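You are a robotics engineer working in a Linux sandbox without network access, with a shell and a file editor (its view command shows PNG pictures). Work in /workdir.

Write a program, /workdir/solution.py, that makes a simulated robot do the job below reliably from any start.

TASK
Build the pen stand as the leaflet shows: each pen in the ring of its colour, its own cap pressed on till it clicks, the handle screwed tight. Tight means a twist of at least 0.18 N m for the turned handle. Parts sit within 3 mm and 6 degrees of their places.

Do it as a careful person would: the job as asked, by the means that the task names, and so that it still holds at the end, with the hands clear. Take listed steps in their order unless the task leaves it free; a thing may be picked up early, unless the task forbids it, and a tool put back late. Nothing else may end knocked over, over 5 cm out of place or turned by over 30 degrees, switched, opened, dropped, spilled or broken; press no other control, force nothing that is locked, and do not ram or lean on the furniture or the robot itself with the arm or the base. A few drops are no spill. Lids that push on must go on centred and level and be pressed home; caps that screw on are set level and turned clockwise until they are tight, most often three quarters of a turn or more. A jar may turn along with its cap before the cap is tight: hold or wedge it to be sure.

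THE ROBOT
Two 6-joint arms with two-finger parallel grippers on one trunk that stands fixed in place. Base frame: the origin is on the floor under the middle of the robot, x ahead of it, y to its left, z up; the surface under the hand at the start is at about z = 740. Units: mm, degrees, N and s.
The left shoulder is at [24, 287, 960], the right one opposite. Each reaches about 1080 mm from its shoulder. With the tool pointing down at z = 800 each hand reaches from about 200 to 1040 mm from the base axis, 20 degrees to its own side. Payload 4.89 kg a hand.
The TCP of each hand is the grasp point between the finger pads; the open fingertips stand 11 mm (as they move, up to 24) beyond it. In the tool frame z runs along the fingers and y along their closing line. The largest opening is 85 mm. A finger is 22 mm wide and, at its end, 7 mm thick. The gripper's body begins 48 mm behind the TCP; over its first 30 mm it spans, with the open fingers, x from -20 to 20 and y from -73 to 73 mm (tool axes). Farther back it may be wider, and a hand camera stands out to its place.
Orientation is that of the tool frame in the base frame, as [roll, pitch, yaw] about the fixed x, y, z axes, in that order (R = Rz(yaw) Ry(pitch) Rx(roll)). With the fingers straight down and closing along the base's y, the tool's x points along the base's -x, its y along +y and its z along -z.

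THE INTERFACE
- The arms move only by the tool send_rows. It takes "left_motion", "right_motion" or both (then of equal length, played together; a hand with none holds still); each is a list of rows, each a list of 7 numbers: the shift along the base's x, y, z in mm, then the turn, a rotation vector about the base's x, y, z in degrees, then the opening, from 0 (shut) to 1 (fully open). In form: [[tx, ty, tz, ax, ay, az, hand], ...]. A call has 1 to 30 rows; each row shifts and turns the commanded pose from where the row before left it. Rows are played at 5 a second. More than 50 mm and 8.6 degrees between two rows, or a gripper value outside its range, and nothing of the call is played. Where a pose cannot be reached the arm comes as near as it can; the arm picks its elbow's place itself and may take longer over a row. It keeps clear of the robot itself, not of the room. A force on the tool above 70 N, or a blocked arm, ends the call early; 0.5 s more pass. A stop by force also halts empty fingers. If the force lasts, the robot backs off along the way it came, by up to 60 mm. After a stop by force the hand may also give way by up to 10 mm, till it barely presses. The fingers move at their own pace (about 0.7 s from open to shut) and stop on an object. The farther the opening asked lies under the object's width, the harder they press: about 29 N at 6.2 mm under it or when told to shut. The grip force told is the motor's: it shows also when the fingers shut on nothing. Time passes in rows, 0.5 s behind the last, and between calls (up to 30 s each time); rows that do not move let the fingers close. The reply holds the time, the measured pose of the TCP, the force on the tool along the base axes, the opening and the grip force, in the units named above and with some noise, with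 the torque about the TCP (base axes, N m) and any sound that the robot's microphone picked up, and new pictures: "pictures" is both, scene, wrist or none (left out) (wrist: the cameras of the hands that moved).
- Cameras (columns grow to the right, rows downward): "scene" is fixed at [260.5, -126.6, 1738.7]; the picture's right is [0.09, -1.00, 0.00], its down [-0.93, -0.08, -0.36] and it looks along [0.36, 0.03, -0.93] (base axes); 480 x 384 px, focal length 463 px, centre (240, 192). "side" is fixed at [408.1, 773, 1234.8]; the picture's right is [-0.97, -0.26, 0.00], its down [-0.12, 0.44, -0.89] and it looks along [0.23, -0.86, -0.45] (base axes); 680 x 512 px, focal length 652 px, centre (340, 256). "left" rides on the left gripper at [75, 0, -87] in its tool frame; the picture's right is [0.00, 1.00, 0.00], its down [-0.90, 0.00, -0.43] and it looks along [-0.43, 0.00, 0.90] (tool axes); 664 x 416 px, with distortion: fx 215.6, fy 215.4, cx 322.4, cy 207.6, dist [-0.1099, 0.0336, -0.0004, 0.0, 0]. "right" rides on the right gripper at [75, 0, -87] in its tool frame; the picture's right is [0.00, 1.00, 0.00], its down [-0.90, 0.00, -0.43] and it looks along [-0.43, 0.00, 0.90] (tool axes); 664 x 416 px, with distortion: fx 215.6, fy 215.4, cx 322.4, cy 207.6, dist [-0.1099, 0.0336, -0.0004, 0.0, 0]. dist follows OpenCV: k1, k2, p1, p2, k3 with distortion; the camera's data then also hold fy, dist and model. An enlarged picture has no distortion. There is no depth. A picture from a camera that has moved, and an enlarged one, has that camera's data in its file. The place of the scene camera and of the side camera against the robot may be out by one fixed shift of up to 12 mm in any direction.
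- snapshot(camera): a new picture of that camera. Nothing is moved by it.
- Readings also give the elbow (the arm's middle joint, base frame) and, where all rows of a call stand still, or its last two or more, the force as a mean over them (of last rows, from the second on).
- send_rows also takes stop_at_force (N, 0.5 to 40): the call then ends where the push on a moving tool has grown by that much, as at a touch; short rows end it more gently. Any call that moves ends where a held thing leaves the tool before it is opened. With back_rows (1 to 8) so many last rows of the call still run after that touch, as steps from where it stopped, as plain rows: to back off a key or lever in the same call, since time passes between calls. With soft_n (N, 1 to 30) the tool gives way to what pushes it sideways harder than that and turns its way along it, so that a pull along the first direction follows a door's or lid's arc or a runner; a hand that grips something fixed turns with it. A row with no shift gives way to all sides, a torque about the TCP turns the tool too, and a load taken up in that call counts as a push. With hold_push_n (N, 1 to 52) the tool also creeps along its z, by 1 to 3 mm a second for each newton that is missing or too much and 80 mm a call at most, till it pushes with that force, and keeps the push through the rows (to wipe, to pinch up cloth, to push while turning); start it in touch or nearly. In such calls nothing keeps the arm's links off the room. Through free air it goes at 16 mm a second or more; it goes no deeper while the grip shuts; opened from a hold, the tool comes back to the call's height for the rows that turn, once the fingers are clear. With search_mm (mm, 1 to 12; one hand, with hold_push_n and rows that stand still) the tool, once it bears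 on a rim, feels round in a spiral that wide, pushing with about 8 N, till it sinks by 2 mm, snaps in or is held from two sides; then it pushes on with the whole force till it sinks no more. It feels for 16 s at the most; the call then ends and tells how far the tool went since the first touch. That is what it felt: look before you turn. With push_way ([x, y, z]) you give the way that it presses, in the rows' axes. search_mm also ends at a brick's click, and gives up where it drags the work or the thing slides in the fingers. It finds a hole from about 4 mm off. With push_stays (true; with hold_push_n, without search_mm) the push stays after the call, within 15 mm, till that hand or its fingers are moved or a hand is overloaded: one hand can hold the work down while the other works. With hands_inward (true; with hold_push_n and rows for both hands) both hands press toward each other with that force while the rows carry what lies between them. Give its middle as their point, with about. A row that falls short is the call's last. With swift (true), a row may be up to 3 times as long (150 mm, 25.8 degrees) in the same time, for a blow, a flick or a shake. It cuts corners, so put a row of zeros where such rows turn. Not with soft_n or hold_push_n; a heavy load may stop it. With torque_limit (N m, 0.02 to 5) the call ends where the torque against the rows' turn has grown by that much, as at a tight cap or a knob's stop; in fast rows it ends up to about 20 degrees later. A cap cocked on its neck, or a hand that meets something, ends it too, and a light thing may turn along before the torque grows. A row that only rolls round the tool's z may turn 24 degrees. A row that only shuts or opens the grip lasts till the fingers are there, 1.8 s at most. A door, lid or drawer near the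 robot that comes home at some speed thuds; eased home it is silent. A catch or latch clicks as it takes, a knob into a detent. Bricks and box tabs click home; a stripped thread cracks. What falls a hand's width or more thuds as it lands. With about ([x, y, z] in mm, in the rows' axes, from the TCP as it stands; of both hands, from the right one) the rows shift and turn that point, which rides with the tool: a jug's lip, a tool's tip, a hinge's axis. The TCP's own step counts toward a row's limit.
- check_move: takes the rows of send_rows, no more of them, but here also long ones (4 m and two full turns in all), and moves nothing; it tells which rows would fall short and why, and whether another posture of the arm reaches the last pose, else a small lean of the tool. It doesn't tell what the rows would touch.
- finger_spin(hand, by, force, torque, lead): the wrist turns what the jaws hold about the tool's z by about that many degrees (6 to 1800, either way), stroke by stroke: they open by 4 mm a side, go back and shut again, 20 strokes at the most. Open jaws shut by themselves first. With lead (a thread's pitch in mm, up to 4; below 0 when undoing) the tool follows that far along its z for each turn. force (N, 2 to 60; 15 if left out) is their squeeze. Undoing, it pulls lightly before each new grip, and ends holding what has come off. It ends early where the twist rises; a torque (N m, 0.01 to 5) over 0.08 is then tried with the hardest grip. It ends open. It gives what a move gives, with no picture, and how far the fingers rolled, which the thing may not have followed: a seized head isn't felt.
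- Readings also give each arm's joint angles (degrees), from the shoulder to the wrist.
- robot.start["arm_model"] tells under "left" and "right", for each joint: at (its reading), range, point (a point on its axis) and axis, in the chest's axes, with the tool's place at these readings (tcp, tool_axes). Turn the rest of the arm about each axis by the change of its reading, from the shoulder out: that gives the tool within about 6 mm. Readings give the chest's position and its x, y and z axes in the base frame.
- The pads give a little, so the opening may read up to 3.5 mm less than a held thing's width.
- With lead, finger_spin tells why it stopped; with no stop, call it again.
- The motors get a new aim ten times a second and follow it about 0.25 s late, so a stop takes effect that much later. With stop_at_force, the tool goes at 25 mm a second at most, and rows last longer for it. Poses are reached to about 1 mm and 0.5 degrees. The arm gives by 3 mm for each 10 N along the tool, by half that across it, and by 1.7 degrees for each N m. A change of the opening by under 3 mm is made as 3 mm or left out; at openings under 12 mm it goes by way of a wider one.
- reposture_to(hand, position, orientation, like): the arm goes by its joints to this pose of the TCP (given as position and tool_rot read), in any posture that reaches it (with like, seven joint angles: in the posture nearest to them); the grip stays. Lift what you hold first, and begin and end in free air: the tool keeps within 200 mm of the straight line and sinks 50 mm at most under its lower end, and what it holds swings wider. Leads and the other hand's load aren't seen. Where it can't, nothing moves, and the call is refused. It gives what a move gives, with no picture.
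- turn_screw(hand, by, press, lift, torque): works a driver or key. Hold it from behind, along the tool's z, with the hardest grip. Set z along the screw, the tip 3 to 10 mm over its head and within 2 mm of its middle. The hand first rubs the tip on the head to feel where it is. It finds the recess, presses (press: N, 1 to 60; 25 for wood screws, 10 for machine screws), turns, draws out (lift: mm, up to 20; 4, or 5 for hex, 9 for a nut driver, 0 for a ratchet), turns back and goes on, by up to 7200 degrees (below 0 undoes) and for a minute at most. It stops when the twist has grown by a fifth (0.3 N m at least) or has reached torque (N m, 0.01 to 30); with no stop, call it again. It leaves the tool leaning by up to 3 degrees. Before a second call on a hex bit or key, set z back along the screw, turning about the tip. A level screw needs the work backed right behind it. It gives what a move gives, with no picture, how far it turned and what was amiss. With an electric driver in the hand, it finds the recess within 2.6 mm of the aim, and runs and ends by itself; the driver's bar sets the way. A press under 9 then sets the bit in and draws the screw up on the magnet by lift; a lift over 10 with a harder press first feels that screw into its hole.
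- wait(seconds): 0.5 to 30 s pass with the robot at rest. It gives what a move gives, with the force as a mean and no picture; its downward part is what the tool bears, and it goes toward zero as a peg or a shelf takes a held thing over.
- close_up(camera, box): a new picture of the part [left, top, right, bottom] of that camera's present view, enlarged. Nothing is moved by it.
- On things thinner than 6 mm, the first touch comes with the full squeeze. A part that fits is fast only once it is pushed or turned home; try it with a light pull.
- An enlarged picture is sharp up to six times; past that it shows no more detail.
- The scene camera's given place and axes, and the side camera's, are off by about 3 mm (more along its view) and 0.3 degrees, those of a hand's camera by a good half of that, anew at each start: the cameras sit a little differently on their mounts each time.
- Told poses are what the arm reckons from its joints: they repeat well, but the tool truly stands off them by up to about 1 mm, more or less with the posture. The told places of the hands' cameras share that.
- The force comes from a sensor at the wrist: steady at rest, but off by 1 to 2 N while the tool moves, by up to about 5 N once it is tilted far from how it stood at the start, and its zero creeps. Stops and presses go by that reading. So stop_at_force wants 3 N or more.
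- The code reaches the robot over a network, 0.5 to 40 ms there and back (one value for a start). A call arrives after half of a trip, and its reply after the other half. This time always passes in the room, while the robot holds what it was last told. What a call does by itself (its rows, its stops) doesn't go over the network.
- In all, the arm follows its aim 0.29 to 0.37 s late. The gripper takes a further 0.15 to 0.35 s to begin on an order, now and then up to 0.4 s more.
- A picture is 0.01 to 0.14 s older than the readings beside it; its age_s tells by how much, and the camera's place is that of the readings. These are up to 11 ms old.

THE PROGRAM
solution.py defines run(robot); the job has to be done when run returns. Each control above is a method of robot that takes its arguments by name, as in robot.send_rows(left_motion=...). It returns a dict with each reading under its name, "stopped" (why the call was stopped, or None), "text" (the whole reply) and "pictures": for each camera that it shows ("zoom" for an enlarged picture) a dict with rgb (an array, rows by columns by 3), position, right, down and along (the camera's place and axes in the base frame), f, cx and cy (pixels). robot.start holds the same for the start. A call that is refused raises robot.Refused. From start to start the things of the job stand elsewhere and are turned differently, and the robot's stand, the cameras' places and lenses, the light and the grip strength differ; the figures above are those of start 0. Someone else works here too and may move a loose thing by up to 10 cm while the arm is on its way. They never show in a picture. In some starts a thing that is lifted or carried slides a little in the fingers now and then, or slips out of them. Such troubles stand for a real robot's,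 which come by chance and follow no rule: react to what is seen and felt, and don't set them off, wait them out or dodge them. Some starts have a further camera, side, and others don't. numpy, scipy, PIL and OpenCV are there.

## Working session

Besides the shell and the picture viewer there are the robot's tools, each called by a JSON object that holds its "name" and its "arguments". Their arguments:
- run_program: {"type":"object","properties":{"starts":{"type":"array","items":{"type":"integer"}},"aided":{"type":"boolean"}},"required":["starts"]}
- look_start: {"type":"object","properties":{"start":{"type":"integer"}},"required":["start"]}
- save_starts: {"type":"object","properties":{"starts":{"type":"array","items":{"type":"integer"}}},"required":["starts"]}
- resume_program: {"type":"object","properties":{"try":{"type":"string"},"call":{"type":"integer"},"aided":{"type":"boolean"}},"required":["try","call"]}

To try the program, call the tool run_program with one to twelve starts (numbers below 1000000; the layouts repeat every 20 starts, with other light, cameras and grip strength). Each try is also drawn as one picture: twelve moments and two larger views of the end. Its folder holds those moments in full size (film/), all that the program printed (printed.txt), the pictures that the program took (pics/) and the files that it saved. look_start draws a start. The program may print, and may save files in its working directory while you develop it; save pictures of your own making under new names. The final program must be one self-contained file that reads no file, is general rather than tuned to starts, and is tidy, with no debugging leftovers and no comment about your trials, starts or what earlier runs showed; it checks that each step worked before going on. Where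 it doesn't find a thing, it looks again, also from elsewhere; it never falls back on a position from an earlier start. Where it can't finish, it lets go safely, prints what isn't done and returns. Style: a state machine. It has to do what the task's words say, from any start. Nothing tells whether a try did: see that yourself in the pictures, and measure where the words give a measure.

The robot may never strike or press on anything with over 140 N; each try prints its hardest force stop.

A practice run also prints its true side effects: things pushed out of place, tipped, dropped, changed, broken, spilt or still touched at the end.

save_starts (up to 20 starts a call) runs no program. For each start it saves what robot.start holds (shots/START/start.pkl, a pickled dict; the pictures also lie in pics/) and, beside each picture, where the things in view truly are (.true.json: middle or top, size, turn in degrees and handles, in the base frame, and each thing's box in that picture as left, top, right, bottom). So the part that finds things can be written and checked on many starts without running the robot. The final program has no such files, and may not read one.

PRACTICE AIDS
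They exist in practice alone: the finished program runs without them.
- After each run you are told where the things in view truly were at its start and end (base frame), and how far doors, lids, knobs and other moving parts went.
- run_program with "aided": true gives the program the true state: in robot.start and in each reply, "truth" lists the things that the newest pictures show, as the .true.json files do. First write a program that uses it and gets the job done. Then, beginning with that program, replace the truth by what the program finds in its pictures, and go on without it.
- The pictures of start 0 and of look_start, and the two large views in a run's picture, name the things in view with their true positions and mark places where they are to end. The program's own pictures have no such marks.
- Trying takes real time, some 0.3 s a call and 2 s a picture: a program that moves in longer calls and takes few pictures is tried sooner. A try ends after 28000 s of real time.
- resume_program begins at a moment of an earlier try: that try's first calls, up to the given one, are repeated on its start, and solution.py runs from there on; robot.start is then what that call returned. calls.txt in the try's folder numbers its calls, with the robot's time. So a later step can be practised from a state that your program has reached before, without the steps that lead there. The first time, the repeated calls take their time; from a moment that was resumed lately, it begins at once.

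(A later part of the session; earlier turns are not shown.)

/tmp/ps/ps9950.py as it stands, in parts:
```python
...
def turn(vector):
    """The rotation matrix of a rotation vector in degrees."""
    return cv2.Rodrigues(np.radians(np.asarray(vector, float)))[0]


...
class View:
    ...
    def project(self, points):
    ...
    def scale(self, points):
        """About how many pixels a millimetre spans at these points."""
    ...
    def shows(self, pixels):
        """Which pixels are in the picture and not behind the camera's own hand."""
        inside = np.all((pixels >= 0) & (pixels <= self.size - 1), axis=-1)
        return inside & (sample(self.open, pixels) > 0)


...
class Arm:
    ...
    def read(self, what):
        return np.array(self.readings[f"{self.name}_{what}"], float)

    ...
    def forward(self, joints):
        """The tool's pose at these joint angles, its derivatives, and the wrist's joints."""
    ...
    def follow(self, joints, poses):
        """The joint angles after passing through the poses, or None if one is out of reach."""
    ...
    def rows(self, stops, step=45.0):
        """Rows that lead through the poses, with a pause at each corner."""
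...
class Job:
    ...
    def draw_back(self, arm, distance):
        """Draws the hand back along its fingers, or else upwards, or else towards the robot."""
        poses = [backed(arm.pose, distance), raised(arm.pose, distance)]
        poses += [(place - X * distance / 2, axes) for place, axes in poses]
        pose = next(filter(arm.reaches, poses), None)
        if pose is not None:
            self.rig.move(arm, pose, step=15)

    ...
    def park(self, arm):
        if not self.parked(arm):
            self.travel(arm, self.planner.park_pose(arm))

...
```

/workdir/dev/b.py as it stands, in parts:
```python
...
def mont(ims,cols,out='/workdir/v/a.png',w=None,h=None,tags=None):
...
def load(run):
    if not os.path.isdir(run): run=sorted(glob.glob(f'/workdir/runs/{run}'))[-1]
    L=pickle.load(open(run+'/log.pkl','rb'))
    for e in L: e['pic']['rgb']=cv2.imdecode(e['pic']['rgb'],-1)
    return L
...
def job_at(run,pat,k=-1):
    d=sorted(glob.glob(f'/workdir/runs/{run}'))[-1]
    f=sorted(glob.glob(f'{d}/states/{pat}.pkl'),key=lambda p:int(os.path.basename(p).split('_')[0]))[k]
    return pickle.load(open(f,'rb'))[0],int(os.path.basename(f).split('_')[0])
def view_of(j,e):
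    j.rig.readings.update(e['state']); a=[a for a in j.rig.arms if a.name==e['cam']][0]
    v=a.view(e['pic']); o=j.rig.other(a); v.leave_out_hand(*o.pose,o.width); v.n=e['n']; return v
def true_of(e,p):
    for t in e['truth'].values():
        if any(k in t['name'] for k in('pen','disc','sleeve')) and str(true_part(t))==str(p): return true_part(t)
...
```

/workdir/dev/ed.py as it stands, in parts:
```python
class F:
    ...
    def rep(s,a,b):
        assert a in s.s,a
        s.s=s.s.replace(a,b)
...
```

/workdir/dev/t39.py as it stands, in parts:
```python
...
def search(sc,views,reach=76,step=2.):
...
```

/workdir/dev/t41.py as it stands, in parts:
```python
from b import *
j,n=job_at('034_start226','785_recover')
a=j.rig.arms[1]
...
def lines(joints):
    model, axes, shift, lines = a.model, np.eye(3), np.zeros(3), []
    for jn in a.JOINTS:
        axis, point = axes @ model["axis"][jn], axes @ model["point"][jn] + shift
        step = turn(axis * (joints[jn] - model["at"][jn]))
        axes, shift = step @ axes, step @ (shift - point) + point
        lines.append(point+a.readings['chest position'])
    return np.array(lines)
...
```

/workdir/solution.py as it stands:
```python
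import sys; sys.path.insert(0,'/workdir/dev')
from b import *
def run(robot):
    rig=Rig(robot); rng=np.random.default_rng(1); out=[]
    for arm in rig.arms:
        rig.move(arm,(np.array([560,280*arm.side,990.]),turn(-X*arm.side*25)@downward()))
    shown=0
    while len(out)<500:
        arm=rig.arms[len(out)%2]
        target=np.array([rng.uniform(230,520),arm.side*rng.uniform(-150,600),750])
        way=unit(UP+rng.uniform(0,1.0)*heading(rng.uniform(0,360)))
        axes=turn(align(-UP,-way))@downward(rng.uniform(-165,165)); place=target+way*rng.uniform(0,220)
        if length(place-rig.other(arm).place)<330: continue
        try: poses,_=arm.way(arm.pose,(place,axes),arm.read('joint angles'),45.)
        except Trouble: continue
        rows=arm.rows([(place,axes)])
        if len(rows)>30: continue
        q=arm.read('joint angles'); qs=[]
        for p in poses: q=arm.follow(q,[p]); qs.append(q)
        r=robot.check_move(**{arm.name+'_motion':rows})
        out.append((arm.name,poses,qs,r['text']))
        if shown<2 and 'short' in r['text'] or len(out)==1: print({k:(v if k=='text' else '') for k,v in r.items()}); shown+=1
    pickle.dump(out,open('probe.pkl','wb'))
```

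{"name": "run_program", "arguments": {"starts": [226], "aided": true}}

```text
start 226: the program ran to its end; ended at 25 s after 502 calls; force stops 0; side effects: none; picture: runs/035_start226/film.png
truly, at the start (base frame, mm): wooden sleeve middle [475.0, -288.0, 771.0], turned -175.0 degrees; clear guide disc middle [707.0, 244.0, 761.0], turned -150.0 degrees; red paint pen middle [495.0, 89.0, 812.0], turned -90.0 degrees; orange paint pen middle [675.0, 65.0, 812.0], turned -90.0 degrees; yellow paint pen middle [495.0, 230.0, 812.0], turned -90.0 degrees; green paint pen middle [620.0, 65.0, 812.0], turned -90.0 degrees; blue paint pen middle [495.0, 136.0, 812.0], turned -90.0 degrees; purple paint pen middle [495.0, 42.0, 812.0], turned -90.0 degrees; pink paint pen middle [495.0, 183.0, 812.0], turned -90.0 degrees; red pen cap middle [656.0, -161.0, 759.0], turned 134.0 degrees; orange pen cap middle [613.0, -169.0, 759.0], turned -73.0 degrees; yellow pen cap middle [600.0, -337.0, 759.0], turned -36.0 degrees; green pen cap middle [434.0, -438.0, 748.0], turned -46.0 degrees; blue pen cap middle [664.0, -205.0, 759.0], turned 87.0 degrees; purple pen cap middle [680.0, -315.0, 759.0], turned 46.0 degrees; pink pen cap middle [540.0, -249.0, 759.0], turned 19.0 degrees
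truly, at the end (base frame, mm): wooden sleeve middle [475.0, -288.0, 771.0], turned -175.0 degrees; clear guide disc middle [707.0, 244.0, 761.0], turned -150.0 degrees; red paint pen middle [495.0, 89.0, 812.0], turned -90.0 degrees; orange paint pen middle [675.0, 65.0, 812.0], turned -90.0 degrees; yellow paint pen middle [495.0, 230.0, 812.0], turned -90.0 degrees; green paint pen middle [620.0, 65.0, 812.0], turned -90.0 degrees; blue paint pen middle [495.0, 136.0, 812.0], turned -90.0 degrees; purple paint pen middle [495.0, 42.0, 812.0], turned -90.0 degrees; pink paint pen middle [495.0, 183.0, 812.0], turned -90.0 degrees; red pen cap middle [656.0, -161.0, 759.0], turned 134.0 degrees; orange pen cap middle [613.0, -169.0, 759.0], turned -73.0 degrees; yellow pen cap middle [600.0, -337.0, 759.0], turned -36.0 degrees; green pen cap middle [434.0, -438.0, 748.0], turned -46.0 degrees; blue pen cap middle [664.0, -205.0, 759.0], turned 87.0 degrees; purple pen cap middle [680.0, -315.0, 759.0], turned 46.0 degrees; pink pen cap middle [540.0, -249.0, 759.0], turned 19.0 degrees
{'stopped': '', 'text': 'every row is in reach', 'every row is in reach': '', 'truth': '', 'pictures': ''}
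{'stopped': '', 'text': "right hand would fall short: row 9, 10 (row 9: the arm would meet the robot's body; short by 34.0 mm and 7.0 degrees; no clear posture reaches the last pose from here)", 'right hand would fall short': '', 'truth': '', 'pictures': ''}
```

```bash
cd /workdir/dev && cat > t42.py <<'E'
from b import *
import re
out=pickle.load(open('../runs/035_start226/probe.pkl','rb'))
j,n=job_at('034_start226','785_recover')
def lines(a,joints):
    model, axes, shift, lines = a.model, np.eye(3), np.zeros(3), []
    for jn in a.JOINTS:
        axis, point = axes @ model["axis"][jn], axes @ model["point"][jn] + shift
        step = turn(axis * (joints[jn] - model["at"][jn]))
        axes, shift = step @ axes, step @ (shift - point) + point
        lines.append(point+a.readings['chest position'])
    return np.array(lines)
print(collections.Counter(re.sub(r'[\d.]+(, [\d.]+)*','N',t)[:90] for *_,t in out))
good=[];bad=[]
for name,poses,qs,t in out:
    a=j.rig.arms[name=='right']; m=re.search(r'row (\d+)',t); k=int(m[1])-1 if m else len(qs)
    f=lambda q,p:np.concatenate([q[[0,1,3,4,5,6]]*[a.side,1,1,1,1,a.side],(lines(a,q)[3:]*[1,a.side,1]).ravel(),p[0]*[1,a.side,1]])
    good+=[f(q,p) for q,p in zip(qs[:k],poses)]
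    if m: bad.append(f(qs[k],poses[k]))
good=np.array(good); bad=np.array(bad); np.savez('probe.npz',good=good,bad=bad)
bad=bad[np.argsort(bad[:,2])]
print(len(good),len(bad)); np.set_printoptions(precision=0,threshold=9999); print(bad[:45].astype(int))
print(np.histogram(good[:,2],np.arange(130,166,3))); print(np.histogram(bad[:,2],np.arange(130,166,3)))
E
python t42.py
```

```text
Counter({'every row is in reach': 474, "right hand would fall short: row N (row N: the arm would meet the robot's body; short by N": 10, "left hand would fall short: row N (row N: the arm would meet the robot's body; short by N ": 10, 'left hand would fall short: row N (row N: the arm would meet the other arm; short by N mm ': 4, 'right hand would fall short: row N (row N: the arm would meet the other arm; short by N mm': 2})
7335 26
[[  69   44   71   81  110  -37  285 -190 1094  167 -235 1094  209 -251  960  228 -163  850]
 [ -71   41   71   86  116  -70  262 -189 1127  142 -230 1127  201 -264 1003  243 -191  888]
 [  70   30   96  122  112   46  227  -81 1085  107 -123 1085  174 -195  983  222 -165  853]
 [  73   34   98  116  132   61  201  -89 1042   79 -125 1042  165 -178  942  248 -123  841]
 [  73   21  103  126  118  148  188  -40 1128   66  -76 1128  140 -159 1042  206 -142  917]
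 [ -71   33  108  134  127   44  202  -33 1008   82  -73 1008  168 -139  917  247  -99  805]
 [  67   34  125  168  129  -52  194   69  941   76   22  941  176  -55  879  267  -36  770]
 [ -67   20  128  146  119 -165  186   96 1023   69   47 1023  151  -22  931  214    8  808]
 [ -67  -46  142   81   78 -129   97  491 1211  214  442 1211  261  501 1091  274  457  957]
 [ -71  -56  142   75   80  -49   77  451 1219  198  411 1219  239  481 1104  254  449  966]
 [  92  -36  147   88   75   80   62  536 1162  189  541 1162  212  597 1035  251  546  908]
 [  51  -41  148   77   70  118  123  489 1163  223  411 1163  274  422 1032  269  341  915]
 [ -67  -53  148   96   85  -91   84  461 1175  202  412 1175  248  503 1077  260  501  936]
 [ -49  -60  152   91   76  -89   80  432 1153  176  349 1153  258  408 1054  282  385  916]
 [  41  -51  153   83   63   92  103  448 1143  186  353 1143  266  363 1026  278  288  906]
 [  57  -37  153   97   65    5  116  496 1123  223  428 1123  294  461 1006  323  394  883]
 [ -84  -51  158  104   56   33   71  461 1107  197  448 1107  262  537 1018  339  523  900]
 [  62  -37  158  117   79  -48  100  483 1092  213  425 1092  272  499  987  290  479  847]
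 [  17  -29  159  127  106   69  149  441 1079  188  320 1079  271  376  979  254  412  842]
 [  13  -59  159  109   75   38   80  417 1107  109  293 1107  226  295 1028  257  264  893]
 [ -18    3  159  195  117   89  191  369 1008  151  248 1008  291  251  985  374  293  878]
 [ -52    5  159  140   71  -72  152  527 1003  252  450 1003  308  470  875  308  398  752]
 [  32    7  159  178  123  -96  174  337  997  106  230  997  231  215  933  291  268  815]
 [  63   -8  160  114   70  165  121  526 1035  234  468 1035  275  474  900  281  381  793]
 [  29  -43  160  138  107   28  105  385 1091   42  275 1091  168  237 1038  232  249  912]
 [ -46  -46  160  107   80  -22  100  452 1093  192  365 1093  265  416  983  271  387  844]]
(array([439, 375, 299, 282, 199, 156, 118,  94,  65,  26,   0]), array([130, 133, 136, 139, 142, 145, 148, 151, 154, 157, 160, 163]))
(array([0, 0, 0, 0, 2, 1, 2, 3, 0, 7, 3]), array([130, 133, 136, 139, 142, 145, 148, 151, 154, 157, 160, 163]))
```

```bash
cd /workdir/dev && cat > t43.py <<'E'
from b import *
L=load('034_start224'); j,n=job_at('034_start224','107_survey')
es=[e for e in L if 107<e['n']<=149]
print([t for t in es[-1]['truth'].values() if 'disc' in t['name']])
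p=j.scene.parts[1]; T=true_of(es[-1],p); print(T.centre,T.axis)
ims=[];tags=[]
for e in es:
    v=view_of(j,e); u=v.project(T.centre)
    if v.shows(u[None])[0] and len(ims)<6:
        r=int(95*v.scale(T.centre)); im=cv2.getRectSubPix(v.rgb,(2*r,2*r),tuple(map(float,u))); ims.append(im); tags.append(e['n'])
mont(ims,3,w=330,h=330,tags=tags)
E
python t43.py
```

```text
[{'name': 'clear guide disc', 'centre': [588.0, 309.0, 761.0], 'size': [132.0, 132.0, 21.0], 'yaw': 76.0, 'tilt': 180, 'foot_top_z': [751.0, 772.0]}]
[588.  309.  758.5] [-0.  0.  1.]
```

View /workdir/v/a.png

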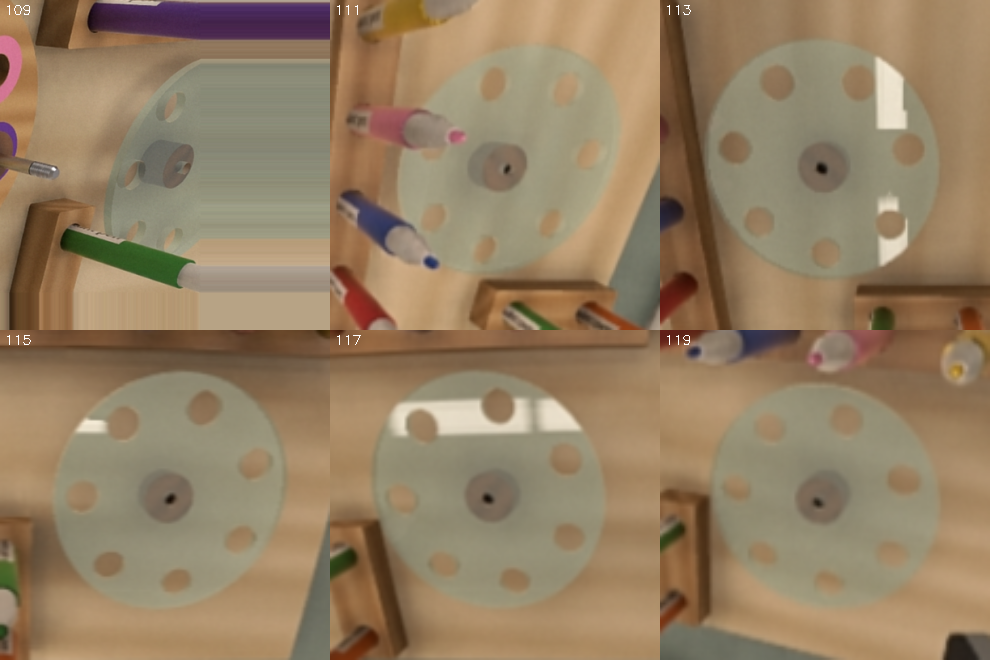

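```bash
cd /workdir && cat > dev/slips.py <<'E'
import glob,re,collections,os
C=collections.Counter(); runs=collections.Counter(); S=collections.Counter(); N=0
for d in sorted(glob.glob('/workdir/runs/0[1-9]*/dev.txt')):
    L=open(d).read().split('\n'); head=''
    if not any(l.startswith('verify') for l in L): continue
    N+=1
    for i,l in enumerate(L):
        if l and l[0]!=' ': head=l
        if 'TROUBLE' in l and ('left the tool' in l or 'slipped out' in l) and not any('DROP' in x for x in L[i-4:i]):
            w=head.split(); k=[x for x in w if x in('disc','sleeve','pen','cap','handle')]; C[w[0],k[0] if k else '']+=1; runs[d.split('/')[-2]]+=1
print(N,C); print(runs)
E
python dev/slips.py; grep -h "left the tool\|slipped" runs/03[1]*/printed.txt | cut -c1-90; grep -c "DROP disc" runs/*/dev.txt | grep -v ":0"
```

```text
67 Counter({('hand_over', 'cap'): 3, ('hand_over', 'sleeve'): 2, ('insert', 'pen'): 1, ('insert', 'sleeve'): 1, ('pick', 'cap'): 1, ('pick', 'disc'): 1, ('insert', 'cap'): 1, ('pick', 'handle'): 1, ('insert', 'disc'): 1})
Counter({'022_start19': 2, '023_start14': 2, '034_start225': 2, '020_start1': 1, '021_start4': 1, '023_start11': 1, '023_start4': 1, '030_start40': 1, '034_start226': 1})
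insert: the left arm was stopped: stopped in row 5 (left hand): the held thing left the to
hand_over: the right arm was stopped: stopped in row 9 (right hand): the held thing left t
insert: the right arm was stopped: stopped in row 7 (right hand): the held thing left the 
hand_over: the left arm was stopped: stopped in row 6 (left hand): the held thing left the
hand_over: the right arm was stopped: stopped in row 17 (right hand): the held thing left 
runs/027_start25/dev.txt:1
runs/027_start26/dev.txt:1
runs/027_start29/dev.txt:1
runs/034_start224/dev.txt:1
runs/034_start225/dev.txt:1
runs/034_start228/dev.txt:1
```

```bash
cd /workdir/dev && cat ed.py && python - <<'E'
from ed import F
with F(10) as f:
    f.rep('''WRIST_ROOM = 80.0  # how far the middles of the wrist's joints keep from a wall
''','''WRIST_ROOM = 80.0  # how far the middles of the wrist's joints keep from a wall
TRUNK = (60 * X, -X)  # the robot's own front, as a wall
''')
with F(30) as f:
    f.rep('''return min((np.min((point - wrist) @ way) for point, way in self.walls), default=np.inf)''',
          '''return min(np.min((point - wrist) @ way) for point, way in [TRUNK, *self.walls])''')
    f.rep('''        low, high = (self.model["range"][active] + [3, -3]).T
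        low[2] += 6
''','''        spare = np.array([3, 3, 9, 3, 3, 3])[:, None] * [1, -1]
        low, high = (self.model["range"][active] + spare).T
''')
with F(70) as f:
    f.rep('''                self.draw_back(arm, 45)
                self.park(arm)
''','''                with contextlib.suppress(Trouble):
                    self.draw_back(arm, 45)
                self.park(arm)
''')
E
cat > t44.py <<'E'
from b import *
j,n=job_at('034_start226','785_recover'); rows=[]
for d in sorted(glob.glob('/workdir/runs/03[034]*/log.pkl')):
    for e in pickle.load(open(d,'rb')):
        for a in j.rig.arms:
            q=np.array(e['state'][a.name+'_joint angles']); rows.append((q[3],a.forward(q)[3][:,0].min(),e['tag'].split()[0] if e['tag'] else '',d.split('/')[-2],e['n']))
for key,rev in ((0,True),(1,False)):
    for t in sorted({r[2] for r in rows}):
        r=sorted([r for r in rows if r[2]==t],key=lambda r:r[key],reverse=rev); print(t,[round(x[key]) for x in r[:40:5]])
E
python t44.py
```

```text
class F:
    def __init__(s,n):
        import glob; s.p=glob.glob(f'/workdir/src/{n}*.py')[0]; s.s=open(s.p).read()
    def __enter__(s): return s
    def __exit__(s,e,*a):
        if e is None: open(s.p,'w').write(s.s)
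    def rep(s,a,b):
        assert a in s.s,a
        s.s=s.s.replace(a,b)
    def between(s,a,b,new):
        i=s.s.index(a); j=s.s.index(b,i) if b else len(s.s); s.s=s.s[:i]+new+s.s[j:]
calibrate [124, 123, 114, 114, 114, 114, 113, 113]
final_check [113, 113, 113, 112, 107, 107, 106, 106]
find_base [110, 110, 109, 105, 100, 98, 97, 97]
hand_over [153, 153, 152, 152, 152, 152, 152, 152]
insert [113, 113, 113, 113, 113, 113, 113, 113]
inspect [159, 152, 149, 146, 146, 145, 145, 144]
pick [149, 137, 134, 132, 130, 129, 128, 126]
survey [132, 132, 132, 132, 131, 130, 130, 129]
turn_disc [113, 113, 107, 107, 107, 106, 105, 105]
verify [113, 113, 113, 113, 113, 113, 113, 113]
calibrate [290, 295, 305, 342, 346, 356, 390, 400]
final_check [400, 404, 435, 439, 463, 464, 472, 474]
find_base [399, 415, 418, 427, 432, 433, 439, 441]
hand_over [242, 243, 247, 247, 249, 249, 250, 250]
insert [402, 403, 403, 403, 403, 403, 404, 405]
inspect [97, 216, 222, 239, 252, 256, 261, 267]
pick [169, 275, 299, 322, 329, 346, 369, 371]
survey [291, 292, 297, 300, 300, 301, 302, 308]
turn_disc [405, 435, 453, 456, 464, 474, 475, 477]
verify [402, 403, 403, 403, 403, 403, 403, 404]
```

```bash
cd /workdir/dev && python - <<'E'
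from ed import F
with F(30) as f:
    f.rep('''        spare = np.array([3, 3, 9, 3, 3, 3])[:, None] * [1, -1]
        low, high = (self.model["range"][active] + spare).T
''','''        low, high = (self.model["range"][active] + self.SPARE).T
''')
    f.rep('''    JOINTS = (0, 1, 3, 4, 5, 6)
''','''    JOINTS = (0, 1, 3, 4, 5, 6)
    SPARE = [(3, -3), (3, -3), (9, -7), (3, -3), (3, -3), (3, -3)]  # unused ends of their ranges
''')
E
python chk.py; cat > t45.py <<'E'
from b import *
import re
out=pickle.load(open('../runs/035_start226/probe.pkl','rb'))
j,n=job_at('034_start226','780_choose'); C=collections.Counter()
for name,poses,qs,t in out:
    a=j.rig.arms[name=='right']; a.walls=[]
    C[a.follow(qs[0],poses) is not None, t[:5]=='every', 'other arm' in t]+=1
print(C)
E
python t45.py; python odd.py '034_start22[5789]' | grep -v "DROP\|injected" | cut -c1-170 | head -90
```

```text
undefined set()
unused set()
unknown attrs set()
long [] lines 2532
Counter({(True, True, False): 411, (False, True, False): 63, (False, False, False): 20, (False, False, True): 5, (True, False, True): 1})
== 034_start225
pick sleeve #70 | shift None cost 0.5 open 35.5 tilt 0
insert orange pen #190 | HEARD  thud
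survey #196 | study False 4 err [0.0,-1.0,-5.5] 180deg
   .. | study False 4 err [-15.2,-46.4,18.5] 117deg
   .. | study True 4 err [1.3,-0.1,-37.1] 2deg
   .. | study True 4 err [19.0,46.2,-23.8] 70deg
   .. | study False 4 err [4.0,7.4,-9.2] 77deg
   .. | study True 4 err [-19.8,-44.0,28.7] 127deg
   .. | study True 4 err [0.9,-1.4,-7.1] 5deg
   .. | study True 4 err [2.7,-0.5,-39.1] 4deg
   .. | study True 4 err [-1.0,-8.2,15.8] 160deg
   .. | study False 4 err [-3.2,2.0,6.8] 153deg
   .. | study True 4 err [9.9,37.9,-37.2] 50deg
insert purple pen #312 | feel 54.9 55.0 11.9 1.4
survey #347 | study True 4 err [21.2,-0.8,5.3] 25deg
   .. | study True 4 err [-5.5,3.0,7.6] 36deg
   .. | study True 4 err [-48.1,0.5,-8.0] 144deg
   .. | study True 4 err [-35.2,0.8,-2.3] 161deg
   .. | study True 4 err [4.5,16.8,36.2] 114deg
   .. | study True 4 err [2.3,-12.3,-21.0] 83deg
   .. | study False 4 err [10.8,-5.9,-6.4] 89deg
   .. | study False 4 err [-2.0,4.1,11.2] 107deg
   .. | study False 4 err [27.9,-4.9,-0.9] 13deg
   .. | study True 4 err [-5.0,11.9,26.8] 110deg
inspect red cap #401 | study False 2 err [0.8,0.0,0.9] 3deg  hollow [-9.0,-9.0]
hand_over yellow cap #536 | load True q0.46 d [0.3,0.1,-2.0] 0deg before err [0.5,0.7,-1.0] 1deg after err [0.4,-0.9,0.2] 1deg  hollow [-9.0,-0.2]
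hand_over blue cap #641 | TROUBLE the right arm was stopped: stopped in row 11 (right hand): the held thing left the tool; the commanded pose is now the measured one
hand_over purple cap #712 | TROUBLE the right arm was stopped: stopped in row 7 (right hand): the held thing left the tool; the commanded pose is now the measured one
insert handle #828 | feel 4.2
== 034_start227
insert red pen #127 | HEARD  thud
survey #133 | study True 4 err [-0.4,-1.4,-5.6] 179deg
   .. | study False 4 err [-0.7,1.6,1.1] 162deg
   .. | study True 4 err [-0.8,-4.7,-11.3] 17deg
   .. | study True 4 err [4.0,3.1,-43.9] 11deg
insert green pen #282 | HEARD  thud
insert blue pen #340 | HEARD  thud
survey #346 | study True 4 err [-0.4,-0.1,30.2] 3deg
   .. | study True 4 err [0.3,6.5,-7.2] 63deg
   .. | study False 4 err [0.8,18.2,6.1] 97deg
   .. | study False 4 err [0.3,12.6,-2.5] 107deg
   .. | study False 4 err [1.4,-28.5,-11.1] 83deg
   .. | study True 4 err [0.1,1.0,-4.0] 9deg
   .. | study True 4 err [0.0,-1.7,-9.9] 4deg
   .. | study False 4 err [-1.2,16.3,42.7] 21deg
   .. | study True 4 err [0.9,-2.0,-40.3] 2deg
   .. | study True 4 err [-0.9,15.0,-0.7] 54deg
   .. | study False 4 err [-0.7,-18.4,33.2] 27deg
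insert pink pen #417 | HEARD  thud
survey #423 | study True 4 err [12.1,-0.5,2.9] 19deg
pick purple cap #734 | shift [0.2,0.5,0.0] cost 8.3 open 25.2 tilt 8
pick pink cap SHIFT #770 | shift [-0.1,-0.9,0.0] cost 5.9 open 54.6 tilt 0
insert handle #835 | feel 4.6
== 034_start228
insert orange pen #207 | HEARD  thud
survey #213 | study False 4 err [2.7,-5.8,-3.3] 140deg
   .. | study False 4 err [8.0,-12.8,13.3] 134deg
   .. | study False 4 err [-6.4,8.5,12.5] 167deg
   .. | study True 4 err [1.6,-1.4,3.0] 165deg
   .. | study False 4 err [20.6,9.0,-0.4] 18deg
   .. | study True 4 err [-33.4,-8.3,4.7] 170deg
   .. | study True 4 err [-1.7,-26.3,33.8] 123deg
   .. | study False 4 err [5.3,-14.3,21.5] 124deg
   .. | study True 4 err [-20.5,23.2,35.7] 132deg
   .. | study False 4 err [16.5,5.6,2.3] 64deg
   .. | study False 4 err [-6.8,2.5,10.0] 136deg
   .. | study True 4 err [-1.8,9.5,45.6] 114deg
   .. | update missing | orange pen:err [-33.4,-8.3,4.7] 170deg
insert green pen #267 | HEARD  thud
survey #273 | study False 4 err [2.0,-5.9,-3.5] 140deg
   .. | study False 4 err [3.9,-0.3,5.4] 162deg
   .. | study False 4 err [19.7,5.0,4.3] 13deg
   .. | study False 4 err [49.3,-5.1,-14.6] 146deg
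   .. | study False 4 err [-12.0,19.9,32.1] 159deg
   .. | study False 4 err [15.4,-16.1,13.1] 83deg
   .. | study False 4 err [-7.3,14.7,21.8] 114deg
   .. | study False 4 err [-2.7,4.5,9.0] 117deg
   .. | study True 4 err [1.2,-29.8,31.1] 122deg
   .. | study False 4 err [31.2,-17.2,-26.0] 120deg
   .. | study False 4 err [6.2,15.5,16.9] 106deg
   .. | study False 4 err [12.8,3.1,2.8] 117deg
   .. | study True 4 err [-0.7,-0.4,21.3] 179deg
   .. | study True 4 err [7.2,30.2,-21.5] 74deg
   .. | study False 4 err [5.4,-41.1,-14.6] 109deg
   .. | study False 4 err [-5.6,-12.4,17.7] 52deg
   .. | study True 4 err [9.3,35.9,-27.2] 48deg
   .. | study True 4 err [-5.1,7.1,27.3] 155deg
   .. | study True 4 err [1.9,-12.3,-23.0] 27deg
   .. | study False 4 err [-5.9,-12.2,14.7] 125deg
```

```bash
cd /workdir && cat src/*.py > solution.py && cp solution.py dev/v036.py && rm -rf dev/src036 && cp -r src dev/src036 && python -c "import solution"
```

```text
(no output)
```

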